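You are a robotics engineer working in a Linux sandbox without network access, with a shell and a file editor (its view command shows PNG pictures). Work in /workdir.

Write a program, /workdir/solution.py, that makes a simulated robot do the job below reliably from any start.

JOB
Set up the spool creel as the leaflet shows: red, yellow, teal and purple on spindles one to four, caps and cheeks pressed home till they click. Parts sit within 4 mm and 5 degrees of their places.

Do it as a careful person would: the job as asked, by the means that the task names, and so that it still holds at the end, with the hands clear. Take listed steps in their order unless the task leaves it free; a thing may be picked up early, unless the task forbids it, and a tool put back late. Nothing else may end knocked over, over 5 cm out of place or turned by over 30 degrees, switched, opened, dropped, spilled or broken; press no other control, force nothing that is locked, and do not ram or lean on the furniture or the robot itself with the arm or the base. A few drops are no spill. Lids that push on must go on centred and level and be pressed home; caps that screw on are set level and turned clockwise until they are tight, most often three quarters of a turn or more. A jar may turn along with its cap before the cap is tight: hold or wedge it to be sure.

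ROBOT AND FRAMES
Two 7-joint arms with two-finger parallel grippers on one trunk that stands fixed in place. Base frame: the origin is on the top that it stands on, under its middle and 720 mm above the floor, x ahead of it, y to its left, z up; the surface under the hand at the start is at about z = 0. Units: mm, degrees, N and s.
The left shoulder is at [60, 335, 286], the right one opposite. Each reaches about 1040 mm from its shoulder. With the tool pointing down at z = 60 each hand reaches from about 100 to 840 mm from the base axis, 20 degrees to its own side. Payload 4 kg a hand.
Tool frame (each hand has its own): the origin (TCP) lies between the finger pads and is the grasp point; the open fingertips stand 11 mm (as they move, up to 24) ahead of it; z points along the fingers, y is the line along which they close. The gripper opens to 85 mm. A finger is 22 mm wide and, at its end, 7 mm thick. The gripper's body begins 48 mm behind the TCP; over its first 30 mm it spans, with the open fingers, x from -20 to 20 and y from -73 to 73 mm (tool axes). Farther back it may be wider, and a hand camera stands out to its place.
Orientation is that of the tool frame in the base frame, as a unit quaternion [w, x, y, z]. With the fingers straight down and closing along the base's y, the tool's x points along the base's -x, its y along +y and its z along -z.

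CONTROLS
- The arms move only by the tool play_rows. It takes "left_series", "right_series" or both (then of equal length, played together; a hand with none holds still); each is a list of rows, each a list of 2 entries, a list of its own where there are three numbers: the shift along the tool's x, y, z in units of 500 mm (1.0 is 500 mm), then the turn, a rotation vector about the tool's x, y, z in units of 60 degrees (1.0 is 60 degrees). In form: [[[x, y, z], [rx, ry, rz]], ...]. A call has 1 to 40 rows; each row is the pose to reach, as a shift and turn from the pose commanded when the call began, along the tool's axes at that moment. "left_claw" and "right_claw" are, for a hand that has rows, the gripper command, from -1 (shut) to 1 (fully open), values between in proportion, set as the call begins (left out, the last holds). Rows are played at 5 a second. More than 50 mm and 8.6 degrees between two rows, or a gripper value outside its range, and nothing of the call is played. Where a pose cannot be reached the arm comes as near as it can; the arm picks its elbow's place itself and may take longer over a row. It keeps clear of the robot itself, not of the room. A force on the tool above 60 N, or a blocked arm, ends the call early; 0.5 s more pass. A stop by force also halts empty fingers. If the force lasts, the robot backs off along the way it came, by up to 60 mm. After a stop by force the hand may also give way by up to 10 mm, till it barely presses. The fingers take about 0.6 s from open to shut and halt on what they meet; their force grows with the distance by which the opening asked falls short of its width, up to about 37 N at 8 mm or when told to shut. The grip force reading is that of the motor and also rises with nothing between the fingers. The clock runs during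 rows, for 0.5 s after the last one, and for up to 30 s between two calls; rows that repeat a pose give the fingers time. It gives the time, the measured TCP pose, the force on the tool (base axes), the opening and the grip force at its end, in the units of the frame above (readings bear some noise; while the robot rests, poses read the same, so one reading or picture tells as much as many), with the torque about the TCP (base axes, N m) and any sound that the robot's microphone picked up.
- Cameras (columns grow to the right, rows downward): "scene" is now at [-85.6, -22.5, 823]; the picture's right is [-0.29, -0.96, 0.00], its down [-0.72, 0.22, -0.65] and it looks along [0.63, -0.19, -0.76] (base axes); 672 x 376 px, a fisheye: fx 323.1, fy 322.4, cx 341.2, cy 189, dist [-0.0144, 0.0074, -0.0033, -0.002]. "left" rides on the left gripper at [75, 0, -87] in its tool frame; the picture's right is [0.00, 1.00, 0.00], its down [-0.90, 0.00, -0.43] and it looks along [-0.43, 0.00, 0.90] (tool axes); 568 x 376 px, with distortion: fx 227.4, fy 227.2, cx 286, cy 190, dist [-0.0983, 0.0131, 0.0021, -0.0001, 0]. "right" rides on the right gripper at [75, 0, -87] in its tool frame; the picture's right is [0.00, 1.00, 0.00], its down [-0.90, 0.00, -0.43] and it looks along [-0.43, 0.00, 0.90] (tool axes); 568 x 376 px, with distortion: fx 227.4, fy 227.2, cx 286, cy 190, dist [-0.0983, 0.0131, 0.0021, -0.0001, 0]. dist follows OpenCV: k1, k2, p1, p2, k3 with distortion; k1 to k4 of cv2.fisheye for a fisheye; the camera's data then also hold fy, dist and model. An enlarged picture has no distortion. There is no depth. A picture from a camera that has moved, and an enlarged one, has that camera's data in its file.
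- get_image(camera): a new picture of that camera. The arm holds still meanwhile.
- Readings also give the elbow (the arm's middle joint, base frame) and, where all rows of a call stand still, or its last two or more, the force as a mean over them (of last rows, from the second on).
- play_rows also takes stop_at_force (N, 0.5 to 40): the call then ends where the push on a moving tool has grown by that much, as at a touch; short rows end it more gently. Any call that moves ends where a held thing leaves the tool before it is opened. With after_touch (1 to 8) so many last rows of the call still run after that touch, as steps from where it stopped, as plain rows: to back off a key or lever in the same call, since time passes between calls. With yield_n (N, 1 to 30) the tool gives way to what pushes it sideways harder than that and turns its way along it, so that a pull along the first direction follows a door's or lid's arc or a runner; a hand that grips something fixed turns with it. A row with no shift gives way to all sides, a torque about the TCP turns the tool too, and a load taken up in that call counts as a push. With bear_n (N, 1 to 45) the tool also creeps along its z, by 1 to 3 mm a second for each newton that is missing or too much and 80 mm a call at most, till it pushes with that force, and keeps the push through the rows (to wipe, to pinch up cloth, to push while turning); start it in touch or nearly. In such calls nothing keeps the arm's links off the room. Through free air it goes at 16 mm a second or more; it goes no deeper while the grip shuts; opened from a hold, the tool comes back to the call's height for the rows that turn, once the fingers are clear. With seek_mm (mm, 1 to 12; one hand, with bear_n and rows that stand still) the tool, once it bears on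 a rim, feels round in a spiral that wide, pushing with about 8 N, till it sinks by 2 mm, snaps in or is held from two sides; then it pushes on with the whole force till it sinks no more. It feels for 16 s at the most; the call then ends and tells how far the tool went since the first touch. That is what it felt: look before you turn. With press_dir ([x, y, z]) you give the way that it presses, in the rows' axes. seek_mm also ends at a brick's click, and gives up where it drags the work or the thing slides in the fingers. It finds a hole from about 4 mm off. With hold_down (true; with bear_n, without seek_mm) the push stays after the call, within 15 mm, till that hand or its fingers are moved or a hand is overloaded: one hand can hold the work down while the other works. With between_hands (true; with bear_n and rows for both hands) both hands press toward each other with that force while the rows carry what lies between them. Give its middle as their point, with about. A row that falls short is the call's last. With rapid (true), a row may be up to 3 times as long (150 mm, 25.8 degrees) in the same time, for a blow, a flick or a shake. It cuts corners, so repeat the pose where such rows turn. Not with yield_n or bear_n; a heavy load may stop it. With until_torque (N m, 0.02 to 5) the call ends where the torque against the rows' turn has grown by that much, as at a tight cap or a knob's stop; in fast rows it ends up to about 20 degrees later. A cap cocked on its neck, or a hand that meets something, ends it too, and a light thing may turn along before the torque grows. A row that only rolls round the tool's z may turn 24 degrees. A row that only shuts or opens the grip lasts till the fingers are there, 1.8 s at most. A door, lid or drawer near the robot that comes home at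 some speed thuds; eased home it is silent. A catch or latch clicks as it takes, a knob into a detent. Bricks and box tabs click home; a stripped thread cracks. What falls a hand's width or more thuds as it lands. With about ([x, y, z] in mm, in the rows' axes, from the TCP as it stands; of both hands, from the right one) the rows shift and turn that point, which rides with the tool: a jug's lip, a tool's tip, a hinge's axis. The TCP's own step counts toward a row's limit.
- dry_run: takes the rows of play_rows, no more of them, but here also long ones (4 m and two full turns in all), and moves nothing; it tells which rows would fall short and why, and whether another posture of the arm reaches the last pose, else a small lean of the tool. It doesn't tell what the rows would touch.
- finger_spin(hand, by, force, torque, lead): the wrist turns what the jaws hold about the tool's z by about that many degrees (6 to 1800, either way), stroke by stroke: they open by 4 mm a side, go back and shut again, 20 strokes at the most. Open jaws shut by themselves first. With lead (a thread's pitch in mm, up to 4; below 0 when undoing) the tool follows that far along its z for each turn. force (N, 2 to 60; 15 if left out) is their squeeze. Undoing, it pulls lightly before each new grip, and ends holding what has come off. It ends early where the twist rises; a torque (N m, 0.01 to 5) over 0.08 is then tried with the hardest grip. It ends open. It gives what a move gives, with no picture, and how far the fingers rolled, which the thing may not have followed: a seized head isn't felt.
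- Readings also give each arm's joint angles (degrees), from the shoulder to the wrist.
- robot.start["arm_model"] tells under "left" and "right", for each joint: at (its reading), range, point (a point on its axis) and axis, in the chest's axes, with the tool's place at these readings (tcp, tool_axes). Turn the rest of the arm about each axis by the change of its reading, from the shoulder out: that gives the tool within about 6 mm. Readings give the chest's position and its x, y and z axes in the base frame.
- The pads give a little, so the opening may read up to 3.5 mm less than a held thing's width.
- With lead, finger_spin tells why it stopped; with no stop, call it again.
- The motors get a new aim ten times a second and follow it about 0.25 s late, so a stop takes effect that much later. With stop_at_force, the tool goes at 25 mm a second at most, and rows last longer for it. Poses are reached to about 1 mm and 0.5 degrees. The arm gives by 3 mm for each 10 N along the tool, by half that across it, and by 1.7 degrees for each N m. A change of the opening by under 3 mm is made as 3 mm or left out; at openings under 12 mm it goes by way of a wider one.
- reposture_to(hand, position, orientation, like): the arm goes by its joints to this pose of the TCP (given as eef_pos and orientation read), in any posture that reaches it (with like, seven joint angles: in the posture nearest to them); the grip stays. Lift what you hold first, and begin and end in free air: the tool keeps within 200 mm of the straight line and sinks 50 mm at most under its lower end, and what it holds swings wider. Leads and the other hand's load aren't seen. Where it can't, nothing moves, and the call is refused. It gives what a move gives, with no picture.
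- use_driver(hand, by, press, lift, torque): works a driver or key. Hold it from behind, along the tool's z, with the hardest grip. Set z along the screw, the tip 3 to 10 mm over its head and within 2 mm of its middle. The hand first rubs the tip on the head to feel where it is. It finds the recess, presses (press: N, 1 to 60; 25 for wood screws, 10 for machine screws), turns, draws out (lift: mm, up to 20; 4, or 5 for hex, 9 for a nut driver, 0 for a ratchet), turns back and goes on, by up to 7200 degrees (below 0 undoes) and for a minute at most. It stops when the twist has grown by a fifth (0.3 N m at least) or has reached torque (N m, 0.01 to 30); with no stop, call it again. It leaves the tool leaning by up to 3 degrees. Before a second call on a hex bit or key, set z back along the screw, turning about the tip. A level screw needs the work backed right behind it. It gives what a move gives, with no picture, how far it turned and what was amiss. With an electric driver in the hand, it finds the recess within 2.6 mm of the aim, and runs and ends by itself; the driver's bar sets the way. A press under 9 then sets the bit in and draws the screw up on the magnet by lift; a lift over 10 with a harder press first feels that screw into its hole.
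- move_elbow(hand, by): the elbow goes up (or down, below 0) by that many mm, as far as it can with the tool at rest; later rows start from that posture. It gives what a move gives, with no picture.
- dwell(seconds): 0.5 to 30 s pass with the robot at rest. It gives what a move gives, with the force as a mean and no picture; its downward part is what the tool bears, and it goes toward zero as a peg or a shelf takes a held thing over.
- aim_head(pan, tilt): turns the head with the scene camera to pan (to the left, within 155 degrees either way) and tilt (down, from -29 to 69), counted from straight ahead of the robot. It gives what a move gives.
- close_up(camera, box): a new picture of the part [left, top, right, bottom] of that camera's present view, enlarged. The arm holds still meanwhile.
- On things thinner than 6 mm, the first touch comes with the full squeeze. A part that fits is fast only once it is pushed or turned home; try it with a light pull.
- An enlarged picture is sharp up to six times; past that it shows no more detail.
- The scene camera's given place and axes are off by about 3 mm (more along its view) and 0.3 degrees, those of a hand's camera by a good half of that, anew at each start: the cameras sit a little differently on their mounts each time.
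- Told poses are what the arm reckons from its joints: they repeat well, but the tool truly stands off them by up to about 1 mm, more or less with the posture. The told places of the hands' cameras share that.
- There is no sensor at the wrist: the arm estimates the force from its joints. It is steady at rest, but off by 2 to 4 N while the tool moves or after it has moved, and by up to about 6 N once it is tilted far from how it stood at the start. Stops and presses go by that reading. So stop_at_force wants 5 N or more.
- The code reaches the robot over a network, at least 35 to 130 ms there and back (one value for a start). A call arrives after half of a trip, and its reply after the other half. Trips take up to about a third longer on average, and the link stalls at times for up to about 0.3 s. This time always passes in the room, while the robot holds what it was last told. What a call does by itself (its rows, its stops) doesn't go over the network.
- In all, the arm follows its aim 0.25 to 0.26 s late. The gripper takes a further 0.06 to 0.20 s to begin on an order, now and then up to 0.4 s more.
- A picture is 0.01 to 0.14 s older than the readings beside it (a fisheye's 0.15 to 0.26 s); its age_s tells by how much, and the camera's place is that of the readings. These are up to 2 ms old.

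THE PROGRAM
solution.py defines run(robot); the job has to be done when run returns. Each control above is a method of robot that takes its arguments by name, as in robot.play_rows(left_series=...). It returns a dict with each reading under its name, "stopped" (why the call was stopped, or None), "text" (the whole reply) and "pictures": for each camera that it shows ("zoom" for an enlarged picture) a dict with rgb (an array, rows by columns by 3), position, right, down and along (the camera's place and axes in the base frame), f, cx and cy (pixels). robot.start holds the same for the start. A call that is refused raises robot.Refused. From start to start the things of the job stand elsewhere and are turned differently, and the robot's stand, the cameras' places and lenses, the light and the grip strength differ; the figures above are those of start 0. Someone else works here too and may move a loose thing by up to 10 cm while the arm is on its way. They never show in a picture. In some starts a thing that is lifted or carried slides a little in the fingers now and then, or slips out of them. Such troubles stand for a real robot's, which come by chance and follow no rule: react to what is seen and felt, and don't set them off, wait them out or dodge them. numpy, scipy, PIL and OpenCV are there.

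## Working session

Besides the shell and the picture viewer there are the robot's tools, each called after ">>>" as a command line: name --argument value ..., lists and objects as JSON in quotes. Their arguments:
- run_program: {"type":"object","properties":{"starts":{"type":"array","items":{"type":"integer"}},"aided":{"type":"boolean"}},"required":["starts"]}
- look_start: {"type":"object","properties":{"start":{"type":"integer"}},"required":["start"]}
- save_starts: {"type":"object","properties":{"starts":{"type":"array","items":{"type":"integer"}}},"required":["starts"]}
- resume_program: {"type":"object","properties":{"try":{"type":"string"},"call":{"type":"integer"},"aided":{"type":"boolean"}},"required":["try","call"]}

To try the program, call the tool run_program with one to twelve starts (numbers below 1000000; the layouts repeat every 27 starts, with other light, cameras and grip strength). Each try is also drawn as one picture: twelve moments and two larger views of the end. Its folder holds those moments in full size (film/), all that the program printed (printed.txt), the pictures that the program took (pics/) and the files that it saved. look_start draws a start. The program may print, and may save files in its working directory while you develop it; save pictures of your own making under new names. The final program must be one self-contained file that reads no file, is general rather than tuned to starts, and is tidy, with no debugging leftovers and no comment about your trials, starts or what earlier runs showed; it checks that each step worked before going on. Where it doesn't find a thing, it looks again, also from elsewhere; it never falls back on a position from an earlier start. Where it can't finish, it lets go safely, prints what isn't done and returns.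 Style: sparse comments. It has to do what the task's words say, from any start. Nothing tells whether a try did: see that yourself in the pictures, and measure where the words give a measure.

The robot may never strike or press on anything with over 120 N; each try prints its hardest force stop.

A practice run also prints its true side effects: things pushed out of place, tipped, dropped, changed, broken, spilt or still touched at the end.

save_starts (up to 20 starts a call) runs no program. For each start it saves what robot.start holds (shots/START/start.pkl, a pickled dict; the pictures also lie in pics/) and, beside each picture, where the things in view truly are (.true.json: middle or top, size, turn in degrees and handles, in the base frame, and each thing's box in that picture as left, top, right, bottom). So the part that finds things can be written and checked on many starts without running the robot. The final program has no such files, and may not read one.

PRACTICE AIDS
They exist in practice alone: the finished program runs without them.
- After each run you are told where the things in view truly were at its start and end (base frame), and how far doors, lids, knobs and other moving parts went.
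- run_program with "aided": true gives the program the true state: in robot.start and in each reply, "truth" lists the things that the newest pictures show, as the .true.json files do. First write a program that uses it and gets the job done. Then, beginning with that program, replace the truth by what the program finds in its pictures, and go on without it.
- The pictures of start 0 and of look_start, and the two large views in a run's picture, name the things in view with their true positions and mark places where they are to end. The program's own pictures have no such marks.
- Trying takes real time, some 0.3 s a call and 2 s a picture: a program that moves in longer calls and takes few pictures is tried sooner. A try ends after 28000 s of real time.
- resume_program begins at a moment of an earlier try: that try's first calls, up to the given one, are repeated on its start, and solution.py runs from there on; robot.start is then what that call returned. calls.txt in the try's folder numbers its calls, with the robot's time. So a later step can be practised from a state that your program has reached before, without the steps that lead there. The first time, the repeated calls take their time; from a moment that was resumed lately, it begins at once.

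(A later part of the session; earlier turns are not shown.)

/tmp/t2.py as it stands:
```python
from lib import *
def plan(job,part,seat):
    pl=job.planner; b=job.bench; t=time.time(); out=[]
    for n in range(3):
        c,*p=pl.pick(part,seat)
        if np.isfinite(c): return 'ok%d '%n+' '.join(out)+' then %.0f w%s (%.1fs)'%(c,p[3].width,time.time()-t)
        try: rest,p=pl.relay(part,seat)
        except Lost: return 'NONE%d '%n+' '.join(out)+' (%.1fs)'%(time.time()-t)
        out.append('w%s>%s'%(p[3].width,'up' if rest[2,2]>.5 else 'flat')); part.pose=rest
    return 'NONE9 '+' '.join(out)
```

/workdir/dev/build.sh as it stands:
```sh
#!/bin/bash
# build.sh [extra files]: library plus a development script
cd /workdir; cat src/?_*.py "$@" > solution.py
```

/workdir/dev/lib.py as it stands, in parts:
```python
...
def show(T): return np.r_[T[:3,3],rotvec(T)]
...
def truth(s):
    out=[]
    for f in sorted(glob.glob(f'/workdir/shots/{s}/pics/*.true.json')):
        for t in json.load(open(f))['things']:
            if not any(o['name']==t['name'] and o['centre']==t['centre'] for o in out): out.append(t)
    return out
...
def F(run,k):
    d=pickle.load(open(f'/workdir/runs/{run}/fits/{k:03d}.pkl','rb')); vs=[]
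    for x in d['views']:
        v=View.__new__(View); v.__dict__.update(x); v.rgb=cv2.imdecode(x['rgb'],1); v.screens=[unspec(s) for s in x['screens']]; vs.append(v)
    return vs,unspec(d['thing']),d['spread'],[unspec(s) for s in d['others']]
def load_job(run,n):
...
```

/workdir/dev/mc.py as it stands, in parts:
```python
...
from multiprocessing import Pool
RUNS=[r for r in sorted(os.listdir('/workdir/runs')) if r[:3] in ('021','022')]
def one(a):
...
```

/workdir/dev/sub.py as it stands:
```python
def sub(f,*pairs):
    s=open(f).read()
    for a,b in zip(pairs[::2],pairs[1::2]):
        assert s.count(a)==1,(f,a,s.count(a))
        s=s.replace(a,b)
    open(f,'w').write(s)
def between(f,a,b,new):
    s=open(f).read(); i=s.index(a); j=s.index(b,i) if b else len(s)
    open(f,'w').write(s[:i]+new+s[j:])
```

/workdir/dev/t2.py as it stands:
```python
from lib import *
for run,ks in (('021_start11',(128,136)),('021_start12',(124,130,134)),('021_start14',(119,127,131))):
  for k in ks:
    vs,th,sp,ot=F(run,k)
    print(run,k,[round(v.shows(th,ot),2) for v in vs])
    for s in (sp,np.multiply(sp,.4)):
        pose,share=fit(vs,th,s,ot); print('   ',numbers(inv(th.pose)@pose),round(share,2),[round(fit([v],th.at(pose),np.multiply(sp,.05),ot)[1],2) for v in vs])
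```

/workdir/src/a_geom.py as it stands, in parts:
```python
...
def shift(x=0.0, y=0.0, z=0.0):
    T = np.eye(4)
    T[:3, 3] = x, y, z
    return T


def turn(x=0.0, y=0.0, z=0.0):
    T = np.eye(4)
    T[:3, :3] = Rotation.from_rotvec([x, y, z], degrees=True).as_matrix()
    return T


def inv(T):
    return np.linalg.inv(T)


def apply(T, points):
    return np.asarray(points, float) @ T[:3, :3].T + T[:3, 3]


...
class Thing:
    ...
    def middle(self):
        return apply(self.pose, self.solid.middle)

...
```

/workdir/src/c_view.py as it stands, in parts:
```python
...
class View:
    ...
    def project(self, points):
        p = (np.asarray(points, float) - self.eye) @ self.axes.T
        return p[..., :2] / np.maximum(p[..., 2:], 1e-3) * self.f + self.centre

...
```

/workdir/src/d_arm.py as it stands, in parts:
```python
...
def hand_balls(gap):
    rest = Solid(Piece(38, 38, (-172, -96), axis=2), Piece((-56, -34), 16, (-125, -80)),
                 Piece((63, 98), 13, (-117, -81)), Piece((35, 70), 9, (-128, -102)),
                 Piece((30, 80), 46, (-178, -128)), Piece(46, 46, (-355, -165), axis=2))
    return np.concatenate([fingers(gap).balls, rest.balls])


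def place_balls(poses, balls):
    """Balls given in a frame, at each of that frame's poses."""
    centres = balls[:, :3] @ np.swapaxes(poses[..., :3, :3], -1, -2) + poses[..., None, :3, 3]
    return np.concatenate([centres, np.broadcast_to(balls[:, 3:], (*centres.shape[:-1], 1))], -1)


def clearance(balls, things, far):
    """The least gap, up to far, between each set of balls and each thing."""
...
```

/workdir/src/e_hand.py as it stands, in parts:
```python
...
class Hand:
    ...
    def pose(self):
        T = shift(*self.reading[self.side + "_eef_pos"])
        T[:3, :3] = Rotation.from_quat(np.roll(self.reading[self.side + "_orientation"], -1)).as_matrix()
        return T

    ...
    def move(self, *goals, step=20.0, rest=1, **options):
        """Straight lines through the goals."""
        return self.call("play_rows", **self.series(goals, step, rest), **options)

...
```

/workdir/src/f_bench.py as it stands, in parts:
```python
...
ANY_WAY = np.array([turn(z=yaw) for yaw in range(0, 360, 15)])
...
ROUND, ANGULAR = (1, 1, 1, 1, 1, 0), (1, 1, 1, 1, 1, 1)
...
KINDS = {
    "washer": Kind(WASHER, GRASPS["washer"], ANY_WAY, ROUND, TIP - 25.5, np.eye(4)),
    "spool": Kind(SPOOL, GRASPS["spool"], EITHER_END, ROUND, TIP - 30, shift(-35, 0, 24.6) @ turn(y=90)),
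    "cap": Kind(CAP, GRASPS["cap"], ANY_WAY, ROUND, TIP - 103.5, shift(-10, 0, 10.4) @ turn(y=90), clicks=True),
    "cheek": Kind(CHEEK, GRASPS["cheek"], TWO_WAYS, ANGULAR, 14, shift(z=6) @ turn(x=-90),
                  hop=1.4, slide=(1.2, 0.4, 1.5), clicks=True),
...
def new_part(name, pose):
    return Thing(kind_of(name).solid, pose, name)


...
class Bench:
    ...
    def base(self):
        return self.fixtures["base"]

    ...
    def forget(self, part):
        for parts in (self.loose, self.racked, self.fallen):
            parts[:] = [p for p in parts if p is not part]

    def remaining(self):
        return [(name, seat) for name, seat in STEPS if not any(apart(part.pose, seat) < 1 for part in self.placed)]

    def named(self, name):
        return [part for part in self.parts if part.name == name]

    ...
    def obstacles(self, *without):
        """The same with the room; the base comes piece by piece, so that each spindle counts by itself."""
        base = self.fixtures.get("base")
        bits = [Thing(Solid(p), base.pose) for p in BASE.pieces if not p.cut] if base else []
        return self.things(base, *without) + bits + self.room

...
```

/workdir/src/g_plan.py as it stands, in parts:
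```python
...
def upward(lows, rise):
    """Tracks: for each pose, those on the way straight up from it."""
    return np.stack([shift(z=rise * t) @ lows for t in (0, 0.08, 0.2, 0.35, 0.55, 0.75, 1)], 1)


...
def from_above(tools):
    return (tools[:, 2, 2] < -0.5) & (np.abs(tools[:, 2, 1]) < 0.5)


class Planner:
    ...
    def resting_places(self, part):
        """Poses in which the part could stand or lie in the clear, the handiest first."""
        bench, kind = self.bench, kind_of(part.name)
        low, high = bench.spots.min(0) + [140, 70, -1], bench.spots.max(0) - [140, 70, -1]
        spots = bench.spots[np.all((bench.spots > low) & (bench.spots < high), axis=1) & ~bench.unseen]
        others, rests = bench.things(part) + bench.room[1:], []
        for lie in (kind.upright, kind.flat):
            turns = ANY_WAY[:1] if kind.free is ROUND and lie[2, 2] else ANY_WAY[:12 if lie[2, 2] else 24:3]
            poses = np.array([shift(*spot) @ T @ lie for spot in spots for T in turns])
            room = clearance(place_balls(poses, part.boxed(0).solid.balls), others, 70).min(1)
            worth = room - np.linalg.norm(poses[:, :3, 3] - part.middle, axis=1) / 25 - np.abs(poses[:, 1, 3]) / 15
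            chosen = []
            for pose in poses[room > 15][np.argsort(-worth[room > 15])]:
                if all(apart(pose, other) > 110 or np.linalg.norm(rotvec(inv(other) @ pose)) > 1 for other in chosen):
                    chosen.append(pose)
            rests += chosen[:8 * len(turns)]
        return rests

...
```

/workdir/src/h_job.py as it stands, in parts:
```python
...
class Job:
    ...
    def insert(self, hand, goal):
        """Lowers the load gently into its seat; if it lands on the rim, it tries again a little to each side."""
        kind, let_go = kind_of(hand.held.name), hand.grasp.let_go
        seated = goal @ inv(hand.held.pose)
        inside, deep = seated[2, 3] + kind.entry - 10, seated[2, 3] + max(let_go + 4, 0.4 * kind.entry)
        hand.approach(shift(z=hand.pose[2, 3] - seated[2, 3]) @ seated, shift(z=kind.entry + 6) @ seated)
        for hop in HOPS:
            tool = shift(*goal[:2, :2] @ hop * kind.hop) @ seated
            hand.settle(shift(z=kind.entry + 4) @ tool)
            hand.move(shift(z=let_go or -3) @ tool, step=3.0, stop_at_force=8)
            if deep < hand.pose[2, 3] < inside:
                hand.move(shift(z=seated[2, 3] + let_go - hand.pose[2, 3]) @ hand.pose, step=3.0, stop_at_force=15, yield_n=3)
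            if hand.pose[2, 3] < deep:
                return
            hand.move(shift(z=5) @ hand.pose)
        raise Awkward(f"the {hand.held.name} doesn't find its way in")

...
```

```bash
cd /workdir && cat > /tmp/e.py <<'E'
import sys; sys.path.insert(0,'dev')
from sub import *
sub('src/g_plan.py',
'''        for lie in (kind.upright, kind.flat):
            turns = ANY_WAY[:1] if kind.free is ROUND and lie[2, 2] else ANY_WAY[:12 if lie[2, 2] else 24:3]
''','''        for lie, turns in ((kind.upright, ANY_WAY[:1 if kind.free is ROUND else 12:3]), (kind.flat, ANY_WAY[::3])):
''')
sub('src/h_job.py',
'''            hand.move(shift(z=let_go or -3) @ tool, step=3.0, stop_at_force=8)
''','''            hand.move(*[shift(z=(let_go or -3) + z) @ tool for z in np.linspace(7, 0, 6)], step=3.0, stop_at_force=8)
''')
E
python3 /tmp/e.py; cat > /tmp/t.py <<'E'
from lib import *
sys.path.insert(0,'/tmp')
from t2 import plan
job=load_job('028_start39',463); b=job.bench; pl=job.planner
name,seat=b.remaining()[0]; seat=b.base.pose@seat
part=new_part('cap',shift(487,574,19.8)@turn(x=180)); b.loose=[p for p in b.loose if p.middle[0]<400]; b.fallen.append(part)
print(plan(job,part,seat))
job=load_job('028_start41',266); b=job.bench; pl=job.planner
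name,seat=b.remaining()[0]; seat=b.base.pose@seat; b.forget(b.named(name)[0])
vs,th,sp,oth=F('028_start41',187); part=new_part(name,th.pose); b.fallen.append(part)
L=b.fixtures['leaflet']; print(show(L.pose), show(inv(L.pose)@part.pose), apply(inv(L.pose),apply(part.pose,[[0,0,0],[0,0,70]])))
kind=KINDS['spool']; obs=b.obstacles(part)
for g in kind.grasps:
    t=kind.turns[from_above(part.pose@kind.turns@g.pose)]
    if len(t):
        gaps=clearance(place_balls(upward(part.pose@t@g.pose,130),hand_balls(round(g.opening))),obs,18); i=gaps.min(1).argmax()
        print(g.width,g.cost,g.opening,len(t),gaps[i].min().round(1),obs[gaps[i].argmin()].name)
print([t for t in truth(14) if t['name']=='leaflet'])
v=vs[-1]; im=v.rgb[...,::-1].copy(); im=(255*(im/255.)**.7).astype('u1')
E=[[-212,-100,0],[-212,0,278],[-212,100,0],[212,100,0],[212,0,278],[212,-100,0]]
for v,n in ((vs[0],0),(vs[1],1)):
    im=(255*(v.rgb[...,::-1]/255.)**.7).astype('u1').copy()
    for a,c in zip(E,E[1:]+E[:1]):
        for u in v.project(apply(L.pose,np.linspace(a,c,80))): cv2.circle(im,tuple(np.clip(u,-999,999).astype(int).tolist()),1,(0,0,255),-1)
    cv2.imwrite(f'/tmp/{n}.png',im)
E
dev/py /tmp/t.py; dev/py dev/mont.py pics/m.png 2 1 /tmp/0.png /tmp/1.png
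```

```text
ok1 w21>flat then 31 w21 (1.4s)
[594.  84.   0.  -0.  -0. -98.] [-199.12  -67.23   25.89 -115.09   22.62  115.09] [[-199.12  -67.23   25.89]
 [-263.91  -40.73   25.89]]
51.5 2.8 64.5 8 -0.6 
51.5 27.8 56.5 8 -0.6 
49 8.0 62 8 -2.7 leaflet
49 8.7 62 8 -2.7 leaflet
49 9.4 62 8 -3.0 leaflet
49 10.1 62 6 -2.1 leaflet
49 10.8 62 6 -5.2 
49 11.5 62 8 -3.0 leaflet
49 12.2 62 8 -9.2 leaflet
49 33.0 54 8 -2.6 leaflet
49 33.7 54 8 -2.6 leaflet
49 34.4 54 8 -2.6 leaflet
49 35.1 54 6 -2.1 leaflet
49 35.8 54 6 -5.2 
49 36.5 54 8 -2.6 leaflet
49 37.2 54 8 -8.9 leaflet
70 15.0 83 16 -24.5 leaflet
70 40.0 75 16 -25.4 leaflet
[{'name': 'leaflet', 'centre': [592.0, 84.0, 133.0], 'size': [420.0, 193.0, 265.0], 'yaw': -95.0, 'tilt': 0, 'foot_top_z': [0.0, 265.0], 'box': [-13, 158, 150, 400]}]Traceback (most recent call last):
  File "/tmp/t.py", line 21, in <module>
    for v,n in ((vs[0],0),(vs[1],1)):
                           ~~^^^
IndexError: list index out of range
[ WARN:0@0.007] global loadsave.cpp:275 findDecoder imread_('/tmp/0.png'): can't open/read file: check file path/integrity
[ WARN:0@0.007] global loadsave.cpp:275 findDecoder imread_('/tmp/1.png'): can't open/read file: check file path/integrity
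Traceback (most recent call last):
  File "/workdir/dev/mont.py", line 10, in <module>
    if __name__=='__main__': mont(sys.argv[4:],sys.argv[1],int(sys.argv[2]),float(sys.argv[3]))
                             ~~~~^^^^^^^^^^^^^^^^^^^^^^^^^^^^^^^^^^^^^^^^^^^^^^^^^^^^^^^^^^^^^^
  File "/workdir/dev/mont.py", line 4, in mont
    ims=[cv2.resize(i,None,fx=scale,fy=scale,interpolation=cv2.INTER_AREA if scale<1 else cv2.INTER_CUBIC) for i in ims]
         ~~~~~~~~~~^^^^^^^^^^^^^^^^^^^^^^^^^^^^^^^^^^^^^^^^^^^^^^^^^^^^^^^^^^^^^^^^^^^^^^^^^^^^^^^^^^^^^^^
cv2.error: OpenCV(4.12.0) /io/opencv/modules/imgproc/src/resize.cpp:4208: error: (-215:Assertion failed) !ssize.empty() in function 'resize'
```

View /workdir/pics/m.png

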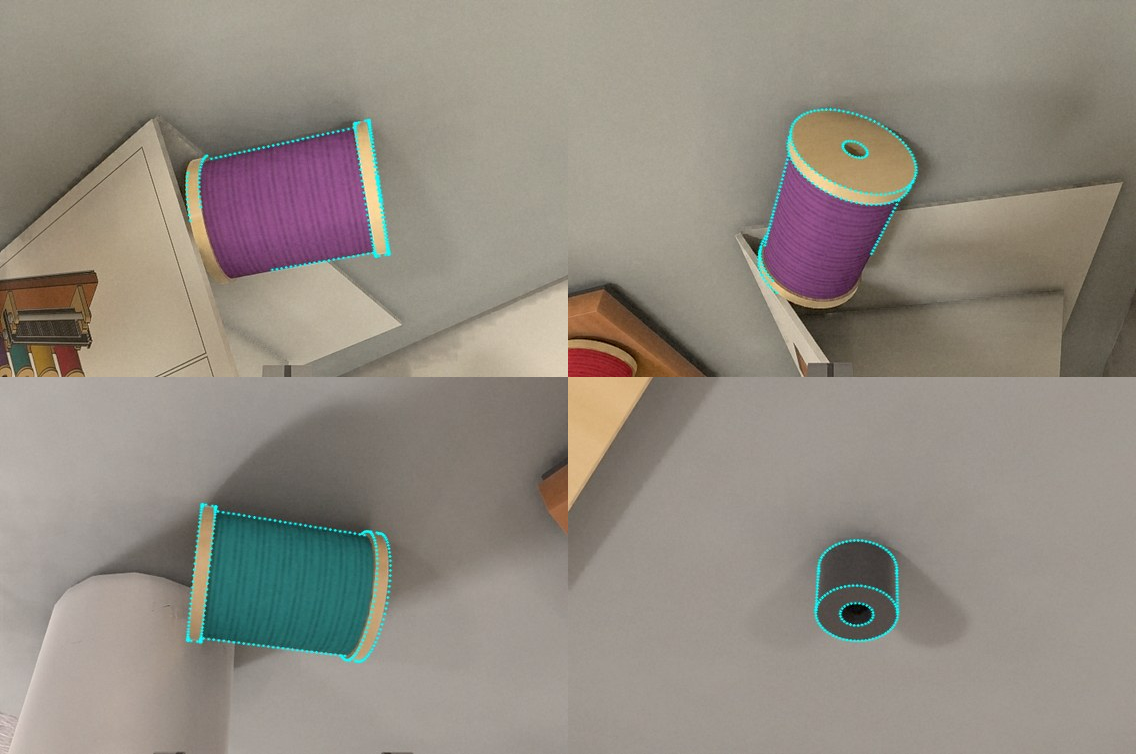

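```bash
cd /workdir && cat > /tmp/e.py <<'E'
import sys; sys.path.insert(0,'dev')
from sub import *
sub('dev/mc.py',"in ('021','022')","in ('021','022','028')")
E
python3 /tmp/e.py; time dev/py dev/mc.py 100 spool cap washer 2>&1 | cut -c1-170
```

```text
spool Counter({('free', 'ok0'): 68, ('touch', 'ok0'): 16, ('touch', 'ok1'): 10, ('free', 'ok1'): 5, ('touch', 'NONE0'): 1})
    15 028_start40 touch [-164.  140.   25.] [89. -5. 25.] NONE0  (6.5s)
cap Counter({('free', 'ok0'): 43, ('free', 'ok1'): 23, ('touch', 'ok1'): 10, ('deck', 'ok1'): 10, ('deck', 'ok0'): 5, ('touch', 'NONE0'): 4, ('free', 'NONE0'): 3, ('deck'
    2 021_start9 touch [-157.   44.   10.] [364. -12.  10.] NONE0  (10.9s)
    15 021_start15 touch [-397. -170.   10.] [118. 342.  10.] NONE0  (6.3s)
    21 022_start10 free [-84.  99.  10.] [427. -84.  10.] NONE0  (14.3s)
    23 021_start13 free [11. 94. 10.] [269. -22.  10.] NONE0  (14.6s)
    30 021_start13 free [-75. 100.  10.] [183. -30.  10.] NONE0  (13.7s)
    34 021_start12 touch [-130.  -93.   10.] [234. 266.  10.] NONE0  (9.4s)
    42 028_start30 deck [-71.  26.  34.] [361. 166.  34.] NONE0  (16.8s)
    73 022_start16 deck [79. 11. 34.] [ 184. -129.   34.] NONE0  (16.2s)
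    76 022_start15 touch [ 1. 93. 10.] [383. -56.  10.] NONE0  (13.6s)
washer Counter({('free', 'ok0'): 81, ('deck', 'ok0'): 18, ('deck', 'NONE0'): 1})
    4 022_start9 deck [81. 46. 26.] [ 399. -248.   26.] NONE0  (9.9s)
real	3m11.231s
user	6m6.854s
sys	0m9.061s
```

```bash
cd /workdir && dev/build.sh dev/log.py; python3 -m py_compile solution.py
```

```text
(no output)
```

>>> run_program --starts '[54,55,56,57,58,59,60,61,62,63,64,65]'

```text
start 54: the program ran to its end; ended at 899 s after 489 calls; force stops 0; side effects: none; picture: runs/029_start54/film.png
truly, at the start (base frame, mm): creel base middle [319.0, -182.0, 58.0], turned -89.0 degrees; felt brake washer middle [244.0, 212.0, 19.0], turned -90.0 degrees; red yarn spool middle [95.0, 89.0, 35.0], turned -173.0 degrees; felt brake washer middle [298.0, 212.0, 19.0], turned -90.0 degrees; yellow yarn spool middle [314.0, 29.0, 35.0], turned -17.0 degrees; felt brake washer middle [352.0, 212.0, 19.0], turned -90.0 degrees; teal yarn spool middle [153.0, -105.0, 35.0], turned 117.0 degrees; felt brake washer middle [406.0, 212.0, 19.0], turned -90.0 degrees; purple yarn spool middle [337.0, 132.0, 35.0], turned 86.0 degrees; tension bar middle [289.0, -488.0, 21.0], turned -99.0 degrees; tension bar middle [281.0, -543.0, 21.0], turned -99.0 degrees; reed middle [272.0, -598.0, 47.0], turned -9.0 degrees; stop cap middle [421.0, 367.0, 10.0], turned -92.0 degrees; stop cap middle [123.0, 25.0, 10.0], turned 32.0 degrees; stop cap middle [526.0, 72.0, 10.0], turned 118.0 degrees; stop cap middle [269.0, 339.0, 10.0], turned -72.0 degrees
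truly, at the end (base frame, mm): creel base middle [319.0, -182.0, 58.0], turned -89.0 degrees; felt brake washer middle [364.0, -76.0, 28.0], turned -167.0 degrees; red yarn spool middle [364.0, -75.0, 65.0], turned 114.0 degrees; felt brake washer middle [366.0, -146.0, 28.0], turned -150.0 degrees; yellow yarn spool middle [365.0, -146.0, 65.0], turned -60.0 degrees; felt brake washer middle [368.0, -216.0, 28.0], turned 73.0 degrees; teal yarn spool middle [367.0, -217.0, 65.0], turned 149.0 degrees; felt brake washer middle [368.0, -285.0, 28.0], turned -123.0 degrees; purple yarn spool middle [368.0, -286.0, 65.0], turned 57.0 degrees; tension bar middle [300.0, -182.0, 66.0], turned 1.0 degrees; tension bar middle [258.0, -183.0, 66.0], turned 1.0 degrees; reed middle [279.0, -181.0, 68.0], turned 91.0 degrees; stop cap middle [365.0, -146.0, 113.0], turned 178.0 degrees; stop cap middle [367.0, -216.0, 113.0], turned -72.0 degrees; stop cap middle [368.0, -286.0, 113.0], turned 74.0 degrees; stop cap middle [364.0, -76.0, 113.0], turned -55.0 degrees
The creel is set up.
sim 899 s, 489 calls, cpu 37

start 55: the program ran to its end; ended at 1016 s after 554 calls; force stops 0; side effects: none; picture: runs/029_start55/film.png
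truly, at the start (base frame, mm): creel base middle [247.0, -164.0, 58.0], turned 98.0 degrees; felt brake washer middle [248.0, 219.0, 19.0], turned -94.0 degrees; red yarn spool middle [125.0, 65.0, 35.0], turned -139.0 degrees; felt brake washer middle [302.0, 215.0, 19.0], turned -94.0 degrees; yellow yarn spool middle [254.0, 63.0, 35.0], turned 51.0 degrees; felt brake washer middle [356.0, 211.0, 19.0], turned -94.0 degrees; teal yarn spool middle [510.0, 89.0, 35.0], turned -104.0 degrees; felt brake washer middle [410.0, 207.0, 19.0], turned -94.0 degrees; purple yarn spool middle [428.0, 61.0, 35.0], turned -25.0 degrees; tension bar middle [319.0, -486.0, 21.0], turned -87.0 degrees; tension bar middle [322.0, -541.0, 21.0], turned -87.0 degrees; reed middle [326.0, -597.0, 47.0], turned 3.0 degrees; stop cap middle [477.0, 226.0, 10.0], turned -26.0 degrees; stop cap middle [109.0, 254.0, 10.0], turned -82.0 degrees; stop cap middle [389.0, 369.0, 10.0], turned 95.0 degrees; stop cap middle [173.0, 151.0, 10.0], turned 41.0 degrees
truly, at the end (base frame, mm): creel base middle [247.0, -164.0, 58.0], turned 98.0 degrees; red yarn spool middle [214.0, -275.0, 65.0], turned -72.0 degrees; felt brake washer middle [205.0, -205.0, 28.0], turned -87.0 degrees; yellow yarn spool middle [206.0, -206.0, 65.0], turned 52.0 degrees; felt brake washer middle [187.0, -66.0, 28.0], turned -27.0 degrees; teal yarn spool middle [195.0, -137.0, 65.0], turned 173.0 degrees; felt brake washer middle [215.0, -275.0, 28.0], turned -58.0 degrees; purple yarn spool middle [187.0, -68.0, 65.0], turned -90.0 degrees; tension bar middle [266.0, -161.0, 66.0], turned 8.0 degrees; tension bar middle [307.0, -156.0, 66.0], turned -172.0 degrees; reed middle [287.0, -159.0, 68.0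], turned 98.0 degrees; stop cap middle [206.0, -205.0, 113.0], turned -79.0 degrees; stop cap middle [196.0, -136.0, 113.0], turned -53.0 degrees; stop cap middle [215.0, -275.0, 113.0], turned -21.0 degrees; stop cap middle [187.0, -67.0, 113.0], turned 18.0 degrees; slotted cheek middle [300.0, -258.0, 47.0], turned -82.0 degrees
The creel is set up.
sim 1016 s, 547 calls, cpu 49

start 56: the program ran to its end; ended at 1019 s after 511 calls; force stops 0; side effects: none; picture: runs/029_start56/film.png
truly, at the start (base frame, mm): creel base middle [178.0, -84.0, 58.0], turned -89.0 degrees; felt brake washer middle [244.0, 312.0, 19.0], turned -90.0 degrees; red yarn spool middle [328.0, 12.0, 35.0], turned 36.0 degrees; felt brake washer middle [298.0, 312.0, 19.0], turned -90.0 degrees; yellow yarn spool middle [392.0, 145.0, 35.0], turned 176.0 degrees; felt brake washer middle [352.0, 312.0, 19.0], turned -90.0 degrees; teal yarn spool middle [174.0, 209.0, 35.0], turned 172.0 degrees; felt brake washer middle [406.0, 312.0, 19.0], turned -90.0 degrees; purple yarn spool middle [171.0, 372.0, 35.0], turned 98.0 degrees; tension bar middle [299.0, -391.0, 21.0], turned -95.0 degrees; tension bar middle [294.0, -445.0, 21.0], turned -95.0 degrees; reed middle [290.0, -501.0, 47.0], turned -5.0 degrees; stop cap middle [340.0, 425.0, 10.0], turned -79.0 degrees; stop cap middle [257.0, 245.0, 10.0], turned 30.0 degrees; stop cap middle [243.0, 430.0, 10.0], turned -171.0 degrees; stop cap middle [482.0, 331.0, 10.0], turned 49.0 degrees
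truly, at the end (base frame, mm): creel base middle [178.0, -84.0, 58.0], turned -89.0 degrees; red yarn spool middle [223.0, 22.0, 65.0], turned 67.0 degrees; yellow yarn spool middle [225.0, -49.0, 65.0], turned 177.0 degrees; felt brake washer middle [225.0, -49.0, 28.0], turned -108.0 degrees; teal yarn spool middle [226.0, -118.0, 65.0], turned 155.0 degrees; felt brake washer middle [226.0, -118.0, 28.0], turned -153.0 degrees; purple yarn spool middle [226.0, -189.0, 65.0], turned -126.0 degrees; tension bar middle [160.0, -85.0, 66.0], turned -179.0 degrees; tension bar middle [117.0, -83.0, 66.0], turned 1.0 degrees; reed middle [138.0, -83.0, 68.0], turned 91.0 degrees; stop cap middle [225.0, -48.0, 113.0], turned -153.0 degrees; stop cap middle [224.0, 22.0, 113.0], turned 45.0 degrees; stop cap middle [226.0, -118.0, 113.0], turned 129.0 degrees; stop cap middle [226.0, -188.0, 113.0], turned -41.0 degrees; slotted cheek middle [137.0, 16.0, 47.0], turned -89.0 degrees; slotted cheek middle [139.0, -184.0, 47.0], turned 91.0 degrees
The creel is set up.
sim 1019 s, 511 calls, cpu 47

start 57: the program ran to its end; ended at 1051 s after 520 calls; force stops 0; side effects: none; picture: runs/029_start57/film.png
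truly, at the start (base frame, mm): creel base middle [338.0, 94.0, 58.0], turned -90.0 degrees; felt brake washer middle [244.0, 462.0, 19.0], turned -90.0 degrees; red yarn spool middle [179.0, 242.0, 35.0], turned 104.0 degrees; felt brake washer middle [298.0, 462.0, 19.0], turned -90.0 degrees; yellow yarn spool middle [264.0, 338.0, 35.0], turned 65.0 degrees; felt brake washer middle [352.0, 462.0, 19.0], turned -90.0 degrees; teal yarn spool middle [171.0, 117.0, 35.0], turned -57.0 degrees; felt brake washer middle [406.0, 462.0, 19.0], turned -90.0 degrees; purple yarn spool middle [262.0, 611.0, 35.0], turned -137.0 degrees; tension bar middle [271.0, -238.0, 21.0], turned -76.0 degrees; tension bar middle [284.0, -291.0, 21.0], turned -76.0 degrees; reed middle [297.0, -345.0, 47.0], turned 14.0 degrees; stop cap middle [338.0, 300.0, 10.0], turned -146.0 degrees; stop cap middle [369.0, 369.0, 10.0], turned -12.0 degrees; stop cap middle [362.0, 609.0, 10.0], turned -31.0 degrees; stop cap middle [586.0, 420.0, 10.0], turned 137.0 degrees
truly, at the end (base frame, mm): creel base middle [338.0, 94.0, 58.0], turned -90.0 degrees; felt brake washer middle [385.0, 129.0, 28.0], turned 153.0 degrees; red yarn spool middle [386.0, 199.0, 65.0], turned 59.0 degrees; felt brake washer middle [384.0, 199.0, 28.0], turned -11.0 degrees; yellow yarn spool middle [386.0, 129.0, 65.0], turned 80.0 degrees; felt brake washer middle [385.0, -11.0, 28.0], turned -180.0 degrees; teal yarn spool middle [384.0, 59.0, 65.0], turned -64.0 degrees; felt brake washer middle [385.0, 59.0, 28.0], turned 148.0 degrees; purple yarn spool middle [384.0, -11.0, 65.0], turned 149.0 degrees; tension bar middle [319.0, 94.0, 66.0], turned 0.0 degrees; tension bar middle [277.0, 93.0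, 66.0], turned -180.0 degrees; reed middle [298.0, 92.0, 68.0], turned 90.0 degrees; stop cap middle [386.0, -11.0, 113.0], turned 144.0 degrees; stop cap middle [385.0, 129.0, 113.0], turned -41.0 degrees; stop cap middle [385.0, 59.0, 113.0], turned 179.0 degrees; stop cap middle [384.0, 199.0, 113.0], turned 108.0 degrees
The creel is set up.
sim 1051 s, 520 calls, cpu 48

start 58: the program ran to its end; ended at 1097 s after 549 calls; force stops 0; side effects: none; picture: runs/029_start58/film.png
truly, at the start (base frame, mm): creel base middle [329.0, -173.0, 58.0], turned -85.0 degrees; felt brake washer middle [244.0, 212.0, 19.0], turned -90.0 degrees; red yarn spool middle [40.0, 141.0, 35.0], turned -80.0 degrees; felt brake washer middle [298.0, 212.0, 19.0], turned -90.0 degrees; yellow yarn spool middle [139.0, 10.0, 35.0], turned 58.0 degrees; felt brake washer middle [352.0, 212.0, 19.0], turned -90.0 degrees; teal yarn spool middle [408.0, 73.0, 35.0], turned 90.0 degrees; felt brake washer middle [406.0, 212.0, 19.0], turned -90.0 degrees; purple yarn spool middle [504.0, 365.0, 35.0], turned 157.0 degrees; tension bar middle [316.0, -478.0, 21.0], turned -94.0 degrees; tension bar middle [312.0, -533.0, 21.0], turned -94.0 degrees; reed middle [308.0, -589.0, 47.0], turned -4.0 degrees; stop cap middle [292.0, 42.0, 10.0], turned -87.0 degrees; stop cap middle [311.0, 117.0, 10.0], turned 161.0 degrees; stop cap middle [610.0, 96.0, 10.0], turned -29.0 degrees; stop cap middle [607.0, 150.0, 10.0], turned 179.0 degrees
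truly, at the end (base frame, mm): creel base middle [329.0, -173.0, 58.0], turned -85.0 degrees; felt brake washer middle [366.0, -65.0, 28.0], turned -168.0 degrees; red yarn spool middle [366.0, -64.0, 65.0], turned 68.0 degrees; felt brake washer middle [385.0, -274.0, 28.0], turned -114.0 degrees; yellow yarn spool middle [372.0, -134.0, 65.0], turned 153.0 degrees; felt brake washer middle [373.0, -134.0, 28.0], turned 97.0 degrees; teal yarn spool middle [379.0, -204.0, 65.0], turned 48.0 degrees; felt brake washer middle [378.0, -204.0, 28.0], turned 167.0 degrees; purple yarn spool middle [385.0, -274.0, 65.0], turned -88.0 degrees; tension bar middle [310.0, -175.0, 66.0], turned 5.0 degrees; tension bar middle [268.0, -180.0, 66.0], turned 5.0 degrees; reed middle [289.0, -178.0, 68.0], turned 95.0 degrees; stop cap middle [373.0, -134.0, 113.0], turned -150.0 degrees; stop cap middle [366.0, -64.0, 113.0], turned 121.0 degrees; stop cap middle [379.0, -204.0, 114.0], turned -67.0 degrees; stop cap middle [385.0, -273.0, 113.0], turned 124.0 degrees
The creel is set up.
sim 1096 s, 549 calls, cpu 49

start 59: the program ran to its end; ended at 1113 s after 552 calls; force stops 0; side effects: none; picture: runs/029_start59/film.png
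truly, at the start (base frame, mm): creel base middle [203.0, -133.0, 58.0], turned -96.0 degrees; felt brake washer middle [244.0, 212.0, 19.0], turned -90.0 degrees; red yarn spool middle [287.0, 355.0, 35.0], turned -1.0 degrees; felt brake washer middle [298.0, 212.0, 19.0], turned -90.0 degrees; yellow yarn spool middle [98.0, 95.0, 35.0], turned -149.0 degrees; felt brake washer middle [352.0, 212.0, 19.0], turned -90.0 degrees; teal yarn spool middle [364.0, -87.0, 35.0], turned 108.0 degrees; felt brake washer middle [406.0, 212.0, 19.0], turned -90.0 degrees; purple yarn spool middle [112.0, 243.0, 35.0], turned -17.0 degrees; tension bar middle [255.0, -467.0, 21.0], turned -86.0 degrees; tension bar middle [259.0, -522.0, 21.0], turned -86.0 degrees; reed middle [263.0, -577.0, 47.0], turned 4.0 degrees; stop cap middle [179.0, 70.0, 10.0], turned -178.0 degrees; stop cap middle [294.0, 137.0, 10.0], turned -119.0 degrees; stop cap middle [306.0, 66.0, 10.0], turned -25.0 degrees; stop cap middle [157.0, 161.0, 10.0], turned 82.0 degrees
truly, at the end (base frame, mm): creel base middle [203.0, -133.0, 58.0], turned -96.0 degrees; felt brake washer middle [239.0, -242.0, 28.0], turned -84.0 degrees; red yarn spool middle [259.0, -34.0, 65.0], turned 68.0 degrees; felt brake washer middle [246.0, -173.0, 28.0], turned -41.0 degrees; yellow yarn spool middle [253.0, -105.0, 65.0], turned 157.0 degrees; felt brake washer middle [252.0, -103.0, 28.0], turned -121.0 degrees; teal yarn spool middle [246.0, -173.0, 65.0], turned 102.0 degrees; felt brake washer middle [260.0, -34.0, 28.0], turned -104.0 degrees; purple yarn spool middle [238.0, -243.0, 65.0], turned 158.0 degrees; tension bar middle [184.0, -131.0, 66.0], turned -6.0 degrees; tension bar middle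 [142.0, -127.0, 66.0], turned -6.0 degrees; reed middle [163.0, -130.0, 68.0], turned 84.0 degrees; stop cap middle [246.0, -173.0, 113.0], turned 117.0 degrees; stop cap middle [260.0, -34.0, 113.0], turned -110.0 degrees; stop cap middle [253.0, -103.0, 113.0], turned 0.0 degrees; stop cap middle [239.0, -243.0, 113.0], turned 62.0 degrees
The creel is set up.
sim 1113 s, 551 calls, cpu 46

start 60: the program ran to its end; ended at 969 s after 509 calls; force stops 0; side effects: none; picture: runs/029_start60/film.png
truly, at the start (base frame, mm): creel base middle [352.0, 47.0, 58.0], turned -89.0 degrees; felt brake washer middle [244.0, 412.0, 19.0], turned -90.0 degrees; red yarn spool middle [80.0, 229.0, 35.0], turned 166.0 degrees; felt brake washer middle [298.0, 412.0, 19.0], turned -90.0 degrees; yellow yarn spool middle [167.0, 235.0, 35.0], turned -173.0 degrees; felt brake washer middle [352.0, 412.0, 19.0], turned -90.0 degrees; teal yarn spool middle [271.0, 582.0, 35.0], turned -128.0 degrees; felt brake washer middle [406.0, 412.0, 19.0], turned -90.0 degrees; purple yarn spool middle [311.0, 312.0, 35.0], turned 172.0 degrees; tension bar middle [278.0, -266.0, 21.0], turned -103.0 degrees; tension bar middle [266.0, -320.0, 21.0], turned -103.0 degrees; reed middle [253.0, -374.0, 47.0], turned -13.0 degrees; stop cap middle [125.0, 106.0, 10.0], turned -16.0 degrees; stop cap middle [202.0, 521.0, 10.0], turned 5.0 degrees; stop cap middle [455.0, 310.0, 10.0], turned 47.0 degrees; stop cap middle [179.0, 355.0, 10.0], turned -43.0 degrees
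truly, at the end (base frame, mm): creel base middle [352.0, 47.0, 58.0], turned -89.0 degrees; red yarn spool middle [395.0, 153.0, 65.0], turned 78.0 degrees; felt brake washer middle [397.0, 153.0, 28.0], turned -57.0 degrees; yellow yarn spool middle [397.0, 83.0, 65.0], turned 128.0 degrees; felt brake washer middle [400.0, 12.0, 28.0], turned 108.0 degrees; teal yarn spool middle [398.0, 13.0, 65.0], turned -166.0 degrees; felt brake washer middle [398.0, 83.0, 28.0], turned -73.0 degrees; purple yarn spool middle [401.0, -56.0, 65.0], turned -157.0 degrees; tension bar middle [333.0, 46.0, 66.0], turned 1.0 degrees; tension bar middle [291.0, 46.0, 66.0], turned -179.0 degrees; reed middle [312.0, 46.0, 68.0], turned 91.0 degrees; stop cap middle [401.0, -57.0, 113.0], turned -76.0 degrees; stop cap middle [398.0, 83.0, 113.0], turned -54.0 degrees; stop cap middle [400.0, 13.0, 113.0], turned -57.0 degrees; stop cap middle [396.0, 153.0, 113.0], turned -56.0 degrees; slotted cheek middle [310.0, 146.0, 47.0], turned -89.0 degrees
The creel is set up.
sim 969 s, 509 calls, cpu 46

start 61: the program ran to its end; ended at 1285 s after 666 calls; force stops 0; side effects: none; picture: runs/029_start61/film.png
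truly, at the start (base frame, mm): creel base middle [288.0, -72.0, 58.0], turned -75.0 degrees; felt brake washer middle [200.0, 326.0, 19.0], turned -92.0 degrees; red yarn spool middle [397.0, 132.0, 35.0], turned 180.0 degrees; felt brake washer middle [254.0, 325.0, 19.0], turned -92.0 degrees; yellow yarn spool middle [91.0, 202.0, 35.0], turned 164.0 degrees; felt brake washer middle [308.0, 323.0, 19.0], turned -92.0 degrees; teal yarn spool middle [494.0, 195.0, 35.0], turned -115.0 degrees; felt brake washer middle [362.0, 321.0, 19.0], turned -92.0 degrees; purple yarn spool middle [371.0, 206.0, 35.0], turned -14.0 degrees; tension bar middle [268.0, -372.0, 21.0], turned -73.0 degrees; tension bar middle [284.0, -425.0, 21.0], turned -73.0 degrees; reed middle [301.0, -478.0, 47.0], turned 17.0 degrees; stop cap middle [244.0, 394.0, 18.0], turned -36.0 degrees; stop cap middle [230.0, 201.0, 10.0], turned -17.0 degrees; stop cap middle [218.0, 485.0, 10.0], turned 143.0 degrees; stop cap middle [273.0, 139.0, 10.0], turned 93.0 degrees
truly, at the end (base frame, mm): creel base middle [288.0, -72.0, 58.0], turned -75.0 degrees; red yarn spool middle [307.0, 42.0, 65.0], turned -103.0 degrees; felt brake washer middle [307.0, 41.0, 28.0], turned -80.0 degrees; yellow yarn spool middle [324.0, -26.0, 65.0], turned 134.0 degrees; felt brake washer middle [325.0, -27.0, 28.0], turned 121.0 degrees; teal yarn spool middle [342.0, -95.0, 65.0], turned -131.0 degrees; felt brake washer middle [359.0, -162.0, 28.0], turned 140.0 degrees; purple yarn spool middle [359.0, -161.0, 65.0], turned -10.0 degrees; tension bar middle [270.0, -77.0, 66.0], turned 15.0 degrees; tension bar middle [229.0, -88.0, 66.0], turned -165.0 degrees; reed middle [249.0, -81.0, 68.0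], turned 105.0 degrees; stop cap middle [342.0, -94.0, 113.0], turned 14.0 degrees; stop cap middle [324.0, -27.0, 113.0], turned -32.0 degrees; stop cap middle [360.0, -162.0, 113.0], turned 114.0 degrees; stop cap middle [307.0, 41.0, 113.0], turned 63.0 degrees; slotted cheek middle [224.0, 14.0, 47.0], turned -76.0 degrees
The creel is set up.
sim 1285 s, 666 calls, cpu 72

start 62: the program ran to its end; ended at 1010 s after 508 calls; force stops 0; side effects: none; picture: runs/029_start62/film.png
truly, at the start (base frame, mm): creel base middle [330.0, -175.0, 58.0], turned -99.0 degrees; felt brake washer middle [244.0, 212.0, 19.0], turned -90.0 degrees; red yarn spool middle [162.0, -164.0, 35.0], turned -97.0 degrees; felt brake washer middle [298.0, 212.0, 19.0], turned -90.0 degrees; yellow yarn spool middle [69.0, 151.0, 35.0], turned 91.0 degrees; felt brake washer middle [352.0, 212.0, 19.0], turned -90.0 degrees; teal yarn spool middle [316.0, 125.0, 35.0], turned 65.0 degrees; felt brake washer middle [406.0, 212.0, 19.0], turned -90.0 degrees; purple yarn spool middle [444.0, 41.0, 35.0], turned -177.0 degrees; tension bar middle [267.0, -485.0, 21.0], turned -88.0 degrees; tension bar middle [269.0, -540.0, 21.0], turned -88.0 degrees; reed middle [271.0, -596.0, 47.0], turned 2.0 degrees; stop cap middle [134.0, 225.0, 10.0], turned 3.0 degrees; stop cap middle [457.0, 137.0, 10.0], turned -179.0 degrees; stop cap middle [584.0, 125.0, 10.0], turned -82.0 degrees; stop cap middle [453.0, 313.0, 10.0], turned -17.0 degrees
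truly, at the end (base frame, mm): creel base middle [330.0, -175.0, 58.0], turned -99.0 degrees; red yarn spool middle [392.0, -78.0, 65.0], turned -59.0 degrees; yellow yarn spool middle [382.0, -148.0, 65.0], turned 38.0 degrees; felt brake washer middle [392.0, -78.0, 28.0], turned -56.0 degrees; teal yarn spool middle [371.0, -217.0, 65.0], turned 26.0 degrees; felt brake washer middle [361.0, -286.0, 28.0], turned -81.0 degrees; purple yarn spool middle [360.0, -287.0, 65.0], turned -141.0 degrees; tension bar middle [311.0, -172.0, 66.0], turned -9.0 degrees; tension bar middle [269.0, -168.0, 66.0], turned 171.0 degrees; reed middle [290.0, -171.0, 68.0], turned 82.0 degrees; stop cap middle [392.0, -78.0, 113.0], turned -20.0 degrees; stop cap middle [371.0, -217.0, 113.0], turned 128.0 degrees; stop cap middle [381.0, -148.0, 113.0], turned -137.0 degrees; stop cap middle [361.0, -286.0, 113.0], turned 5.0 degrees; slotted cheek middle [305.0, -71.0, 47.0], turned 82.0 degrees; slotted cheek middle [275.0, -268.0, 47.0], turned -98.0 degrees
The creel is set up.
sim 1010 s, 508 calls, cpu 36

start 63: the program ran to its end; ended at 1236 s after 622 calls; force stops 0; side effects: none; picture: runs/029_start63/film.png
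truly, at the start (base frame, mm): creel base middle [342.0, -174.0, 58.0], turned -82.0 degrees; felt brake washer middle [244.0, 212.0, 19.0], turned -90.0 degrees; red yarn spool middle [112.0, 208.0, 35.0], turned 55.0 degrees; felt brake washer middle [298.0, 212.0, 19.0], turned -90.0 degrees; yellow yarn spool middle [314.0, 130.0, 35.0], turned -116.0 degrees; felt brake washer middle [352.0, 212.0, 19.0], turned -90.0 degrees; teal yarn spool middle [454.0, 109.0, 35.0], turned -171.0 degrees; felt brake washer middle [406.0, 212.0, 19.0], turned -90.0 degrees; purple yarn spool middle [240.0, 37.0, 35.0], turned 29.0 degrees; tension bar middle [259.0, -470.0, 21.0], turned -102.0 degrees; tension bar middle [247.0, -523.0, 21.0], turned -102.0 degrees; reed middle [235.0, -578.0, 47.0], turned -12.0 degrees; stop cap middle [200.0, 121.0, 10.0], turned -10.0 degrees; stop cap middle [280.0, 377.0, 10.0], turned 117.0 degrees; stop cap middle [553.0, 259.0, 10.0], turned 126.0 degrees; stop cap middle [387.0, 64.0, 10.0], turned 134.0 degrees
truly, at the end (base frame, mm): creel base middle [342.0, -174.0, 58.0], turned -82.0 degrees; red yarn spool middle [374.0, -65.0, 65.0], turned -1.0 degrees; felt brake washer middle [375.0, -64.0, 28.0], turned 97.0 degrees; yellow yarn spool middle [385.0, -134.0, 65.0], turned -138.0 degrees; felt brake washer middle [383.0, -133.0, 28.0], turned 75.0 degrees; teal yarn spool middle [393.0, -204.0, 65.0], turned 167.0 degrees; felt brake washer middle [393.0, -204.0, 28.0], turned -169.0 degrees; purple yarn spool middle [402.0, -271.0, 65.0], turned -39.0 degrees; tension bar middle [323.0, -176.0, 66.0], turned 8.0 degrees; tension bar middle [281.0, -183.0, 66.0], turned 8.0 degrees; reed middle [302.0, -181.0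, 68.0], turned 98.0 degrees; stop cap middle [374.0, -64.0, 113.0], turned 1.0 degrees; stop cap middle [384.0, -133.0, 113.0], turned 93.0 degrees; stop cap middle [402.0, -272.0, 113.0], turned 148.0 degrees; stop cap middle [393.0, -203.0, 113.0], turned 77.0 degrees; slotted cheek middle [289.0, -81.0, 47.0], turned -82.0 degrees
The creel is set up.
sim 1236 s, 622 calls, cpu 57

start 64: the program ran to its end; ended at 998 s after 504 calls; force stops 0; side effects: none; picture: runs/029_start64/film.png
truly, at the start (base frame, mm): creel base middle [332.0, -171.0, 58.0], turned -88.0 degrees; felt brake washer middle [308.0, 192.0, 19.0], turned -82.0 degrees; red yarn spool middle [175.0, -60.0, 35.0], turned -172.0 degrees; felt brake washer middle [362.0, 199.0, 19.0], turned -82.0 degrees; yellow yarn spool middle [136.0, 192.0, 35.0], turned -55.0 degrees; felt brake washer middle [415.0, 207.0, 19.0], turned -82.0 degrees; teal yarn spool middle [262.0, 368.0, 35.0], turned -140.0 degrees; felt brake washer middle [469.0, 214.0, 19.0], turned -82.0 degrees; purple yarn spool middle [173.0, 42.0, 35.0], turned 171.0 degrees; tension bar middle [305.0, -487.0, 21.0], turned -89.0 degrees; tension bar middle [305.0, -542.0, 21.0], turned -89.0 degrees; reed middle [306.0, -598.0, 47.0], turned 1.0 degrees; stop cap middle [209.0, 105.0, 10.0], turned 88.0 degrees; stop cap middle [310.0, 88.0, 10.0], turned 116.0 degrees; stop cap middle [356.0, 61.0, 10.0], turned 15.0 degrees; stop cap middle [313.0, 39.0, 10.0], turned 51.0 degrees
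truly, at the end (base frame, mm): creel base middle [332.0, -171.0, 58.0], turned -88.0 degrees; felt brake washer middle [377.0, -134.0, 28.0], turned -156.0 degrees; red yarn spool middle [375.0, -65.0, 65.0], turned -126.0 degrees; felt brake washer middle [375.0, -64.0, 28.0], turned -138.0 degrees; yellow yarn spool middle [377.0, -135.0, 65.0], turned -118.0 degrees; felt brake washer middle [379.0, -204.0, 28.0], turned -172.0 degrees; teal yarn spool middle [380.0, -205.0, 65.0], turned -147.0 degrees; felt brake washer middle [381.0, -275.0, 28.0], turned -49.0 degrees; purple yarn spool middle [381.0, -274.0, 65.0], turned 85.0 degrees; tension bar middle [313.0, -171.0, 66.0], turned 2.0 degrees; tension bar middle [270.0, -172.0, 66.0], turned 2.0 degrees; reed middle [291.0, -171.0, 68.0], turned 92.0 degrees; stop cap middle [375.0, -65.0, 113.0], turned 18.0 degrees; stop cap middle [377.0, -135.0, 113.0], turned 73.0 degrees; stop cap middle [380.0, -205.0, 113.0], turned 1.0 degrees; stop cap middle [382.0, -275.0, 113.0], turned 7.0 degrees
The creel is set up.
sim 998 s, 504 calls, cpu 44

start 65: the program ran to its end; ended at 1132 s after 562 calls; force stops 0; side effects: none; picture: runs/029_start65/film.png
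truly, at the start (base frame, mm): creel base middle [233.0, 11.0, 58.0], turned -5.0 degrees; felt brake washer middle [162.0, 326.0, 19.0], turned -90.0 degrees; red yarn spool middle [571.0, 144.0, 35.0], turned 104.0 degrees; felt brake washer middle [216.0, 326.0, 19.0], turned -90.0 degrees; yellow yarn spool middle [243.0, -177.0, 35.0], turned -78.0 degrees; felt brake washer middle [270.0, 326.0, 19.0], turned -90.0 degrees; teal yarn spool middle [443.0, 459.0, 35.0], turned 18.0 degrees; felt brake washer middle [324.0, 327.0, 19.0], turned -90.0 degrees; purple yarn spool middle [427.0, 257.0, 35.0], turned 26.0 degrees; tension bar middle [325.0, -325.0, 21.0], turned -94.0 degrees; tension bar middle [322.0, -380.0, 21.0], turned -94.0 degrees; reed middle [318.0, -435.0, 47.0], turned -4.0 degrees; stop cap middle [588.0, 271.0, 10.0], turned -127.0 degrees; stop cap middle [86.0, 149.0, 10.0], turned 81.0 degrees; stop cap middle [290.0, 195.0, 10.0], turned 47.0 degrees; stop cap middle [185.0, 202.0, 10.0], turned 124.0 degrees
truly, at the end (base frame, mm): creel base middle [233.0, 11.0, 58.0], turned -5.0 degrees; red yarn spool middle [131.0, 66.0, 65.0], turned 40.0 degrees; yellow yarn spool middle [202.0, 59.0, 65.0], turned -128.0 degrees; felt brake washer middle [133.0, 66.0, 28.0], turned -67.0 degrees; teal yarn spool middle [271.0, 55.0, 65.0], turned -46.0 degrees; felt brake washer middle [272.0, 54.0, 28.0], turned -118.0 degrees; purple yarn spool middle [341.0, 49.0, 65.0], turned -9.0 degrees; tension bar middle [232.0, -8.0, 66.0], turned -95.0 degrees; tension bar middle [228.0, -50.0, 66.0], turned -95.0 degrees; reed middle [229.0, -29.0, 68.0], turned 175.0 degrees; stop cap middle [202.0, 60.0, 113.0], turned 169.0 degrees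; stop cap middle [132.0, 66.0, 113.0], turned 65.0 degrees; stop cap middle [272.0, 55.0, 113.0], turned -23.0 degrees; stop cap middle [342.0, 49.0, 113.0], turned 74.0 degrees; slotted cheek middle [130.0, -21.0, 47.0], turned -4.0 degrees; slotted cheek middle [330.0, -37.0, 47.0], turned -5.0 degrees
The creel is set up.
sim 1132 s, 562 calls, cpu 63
```

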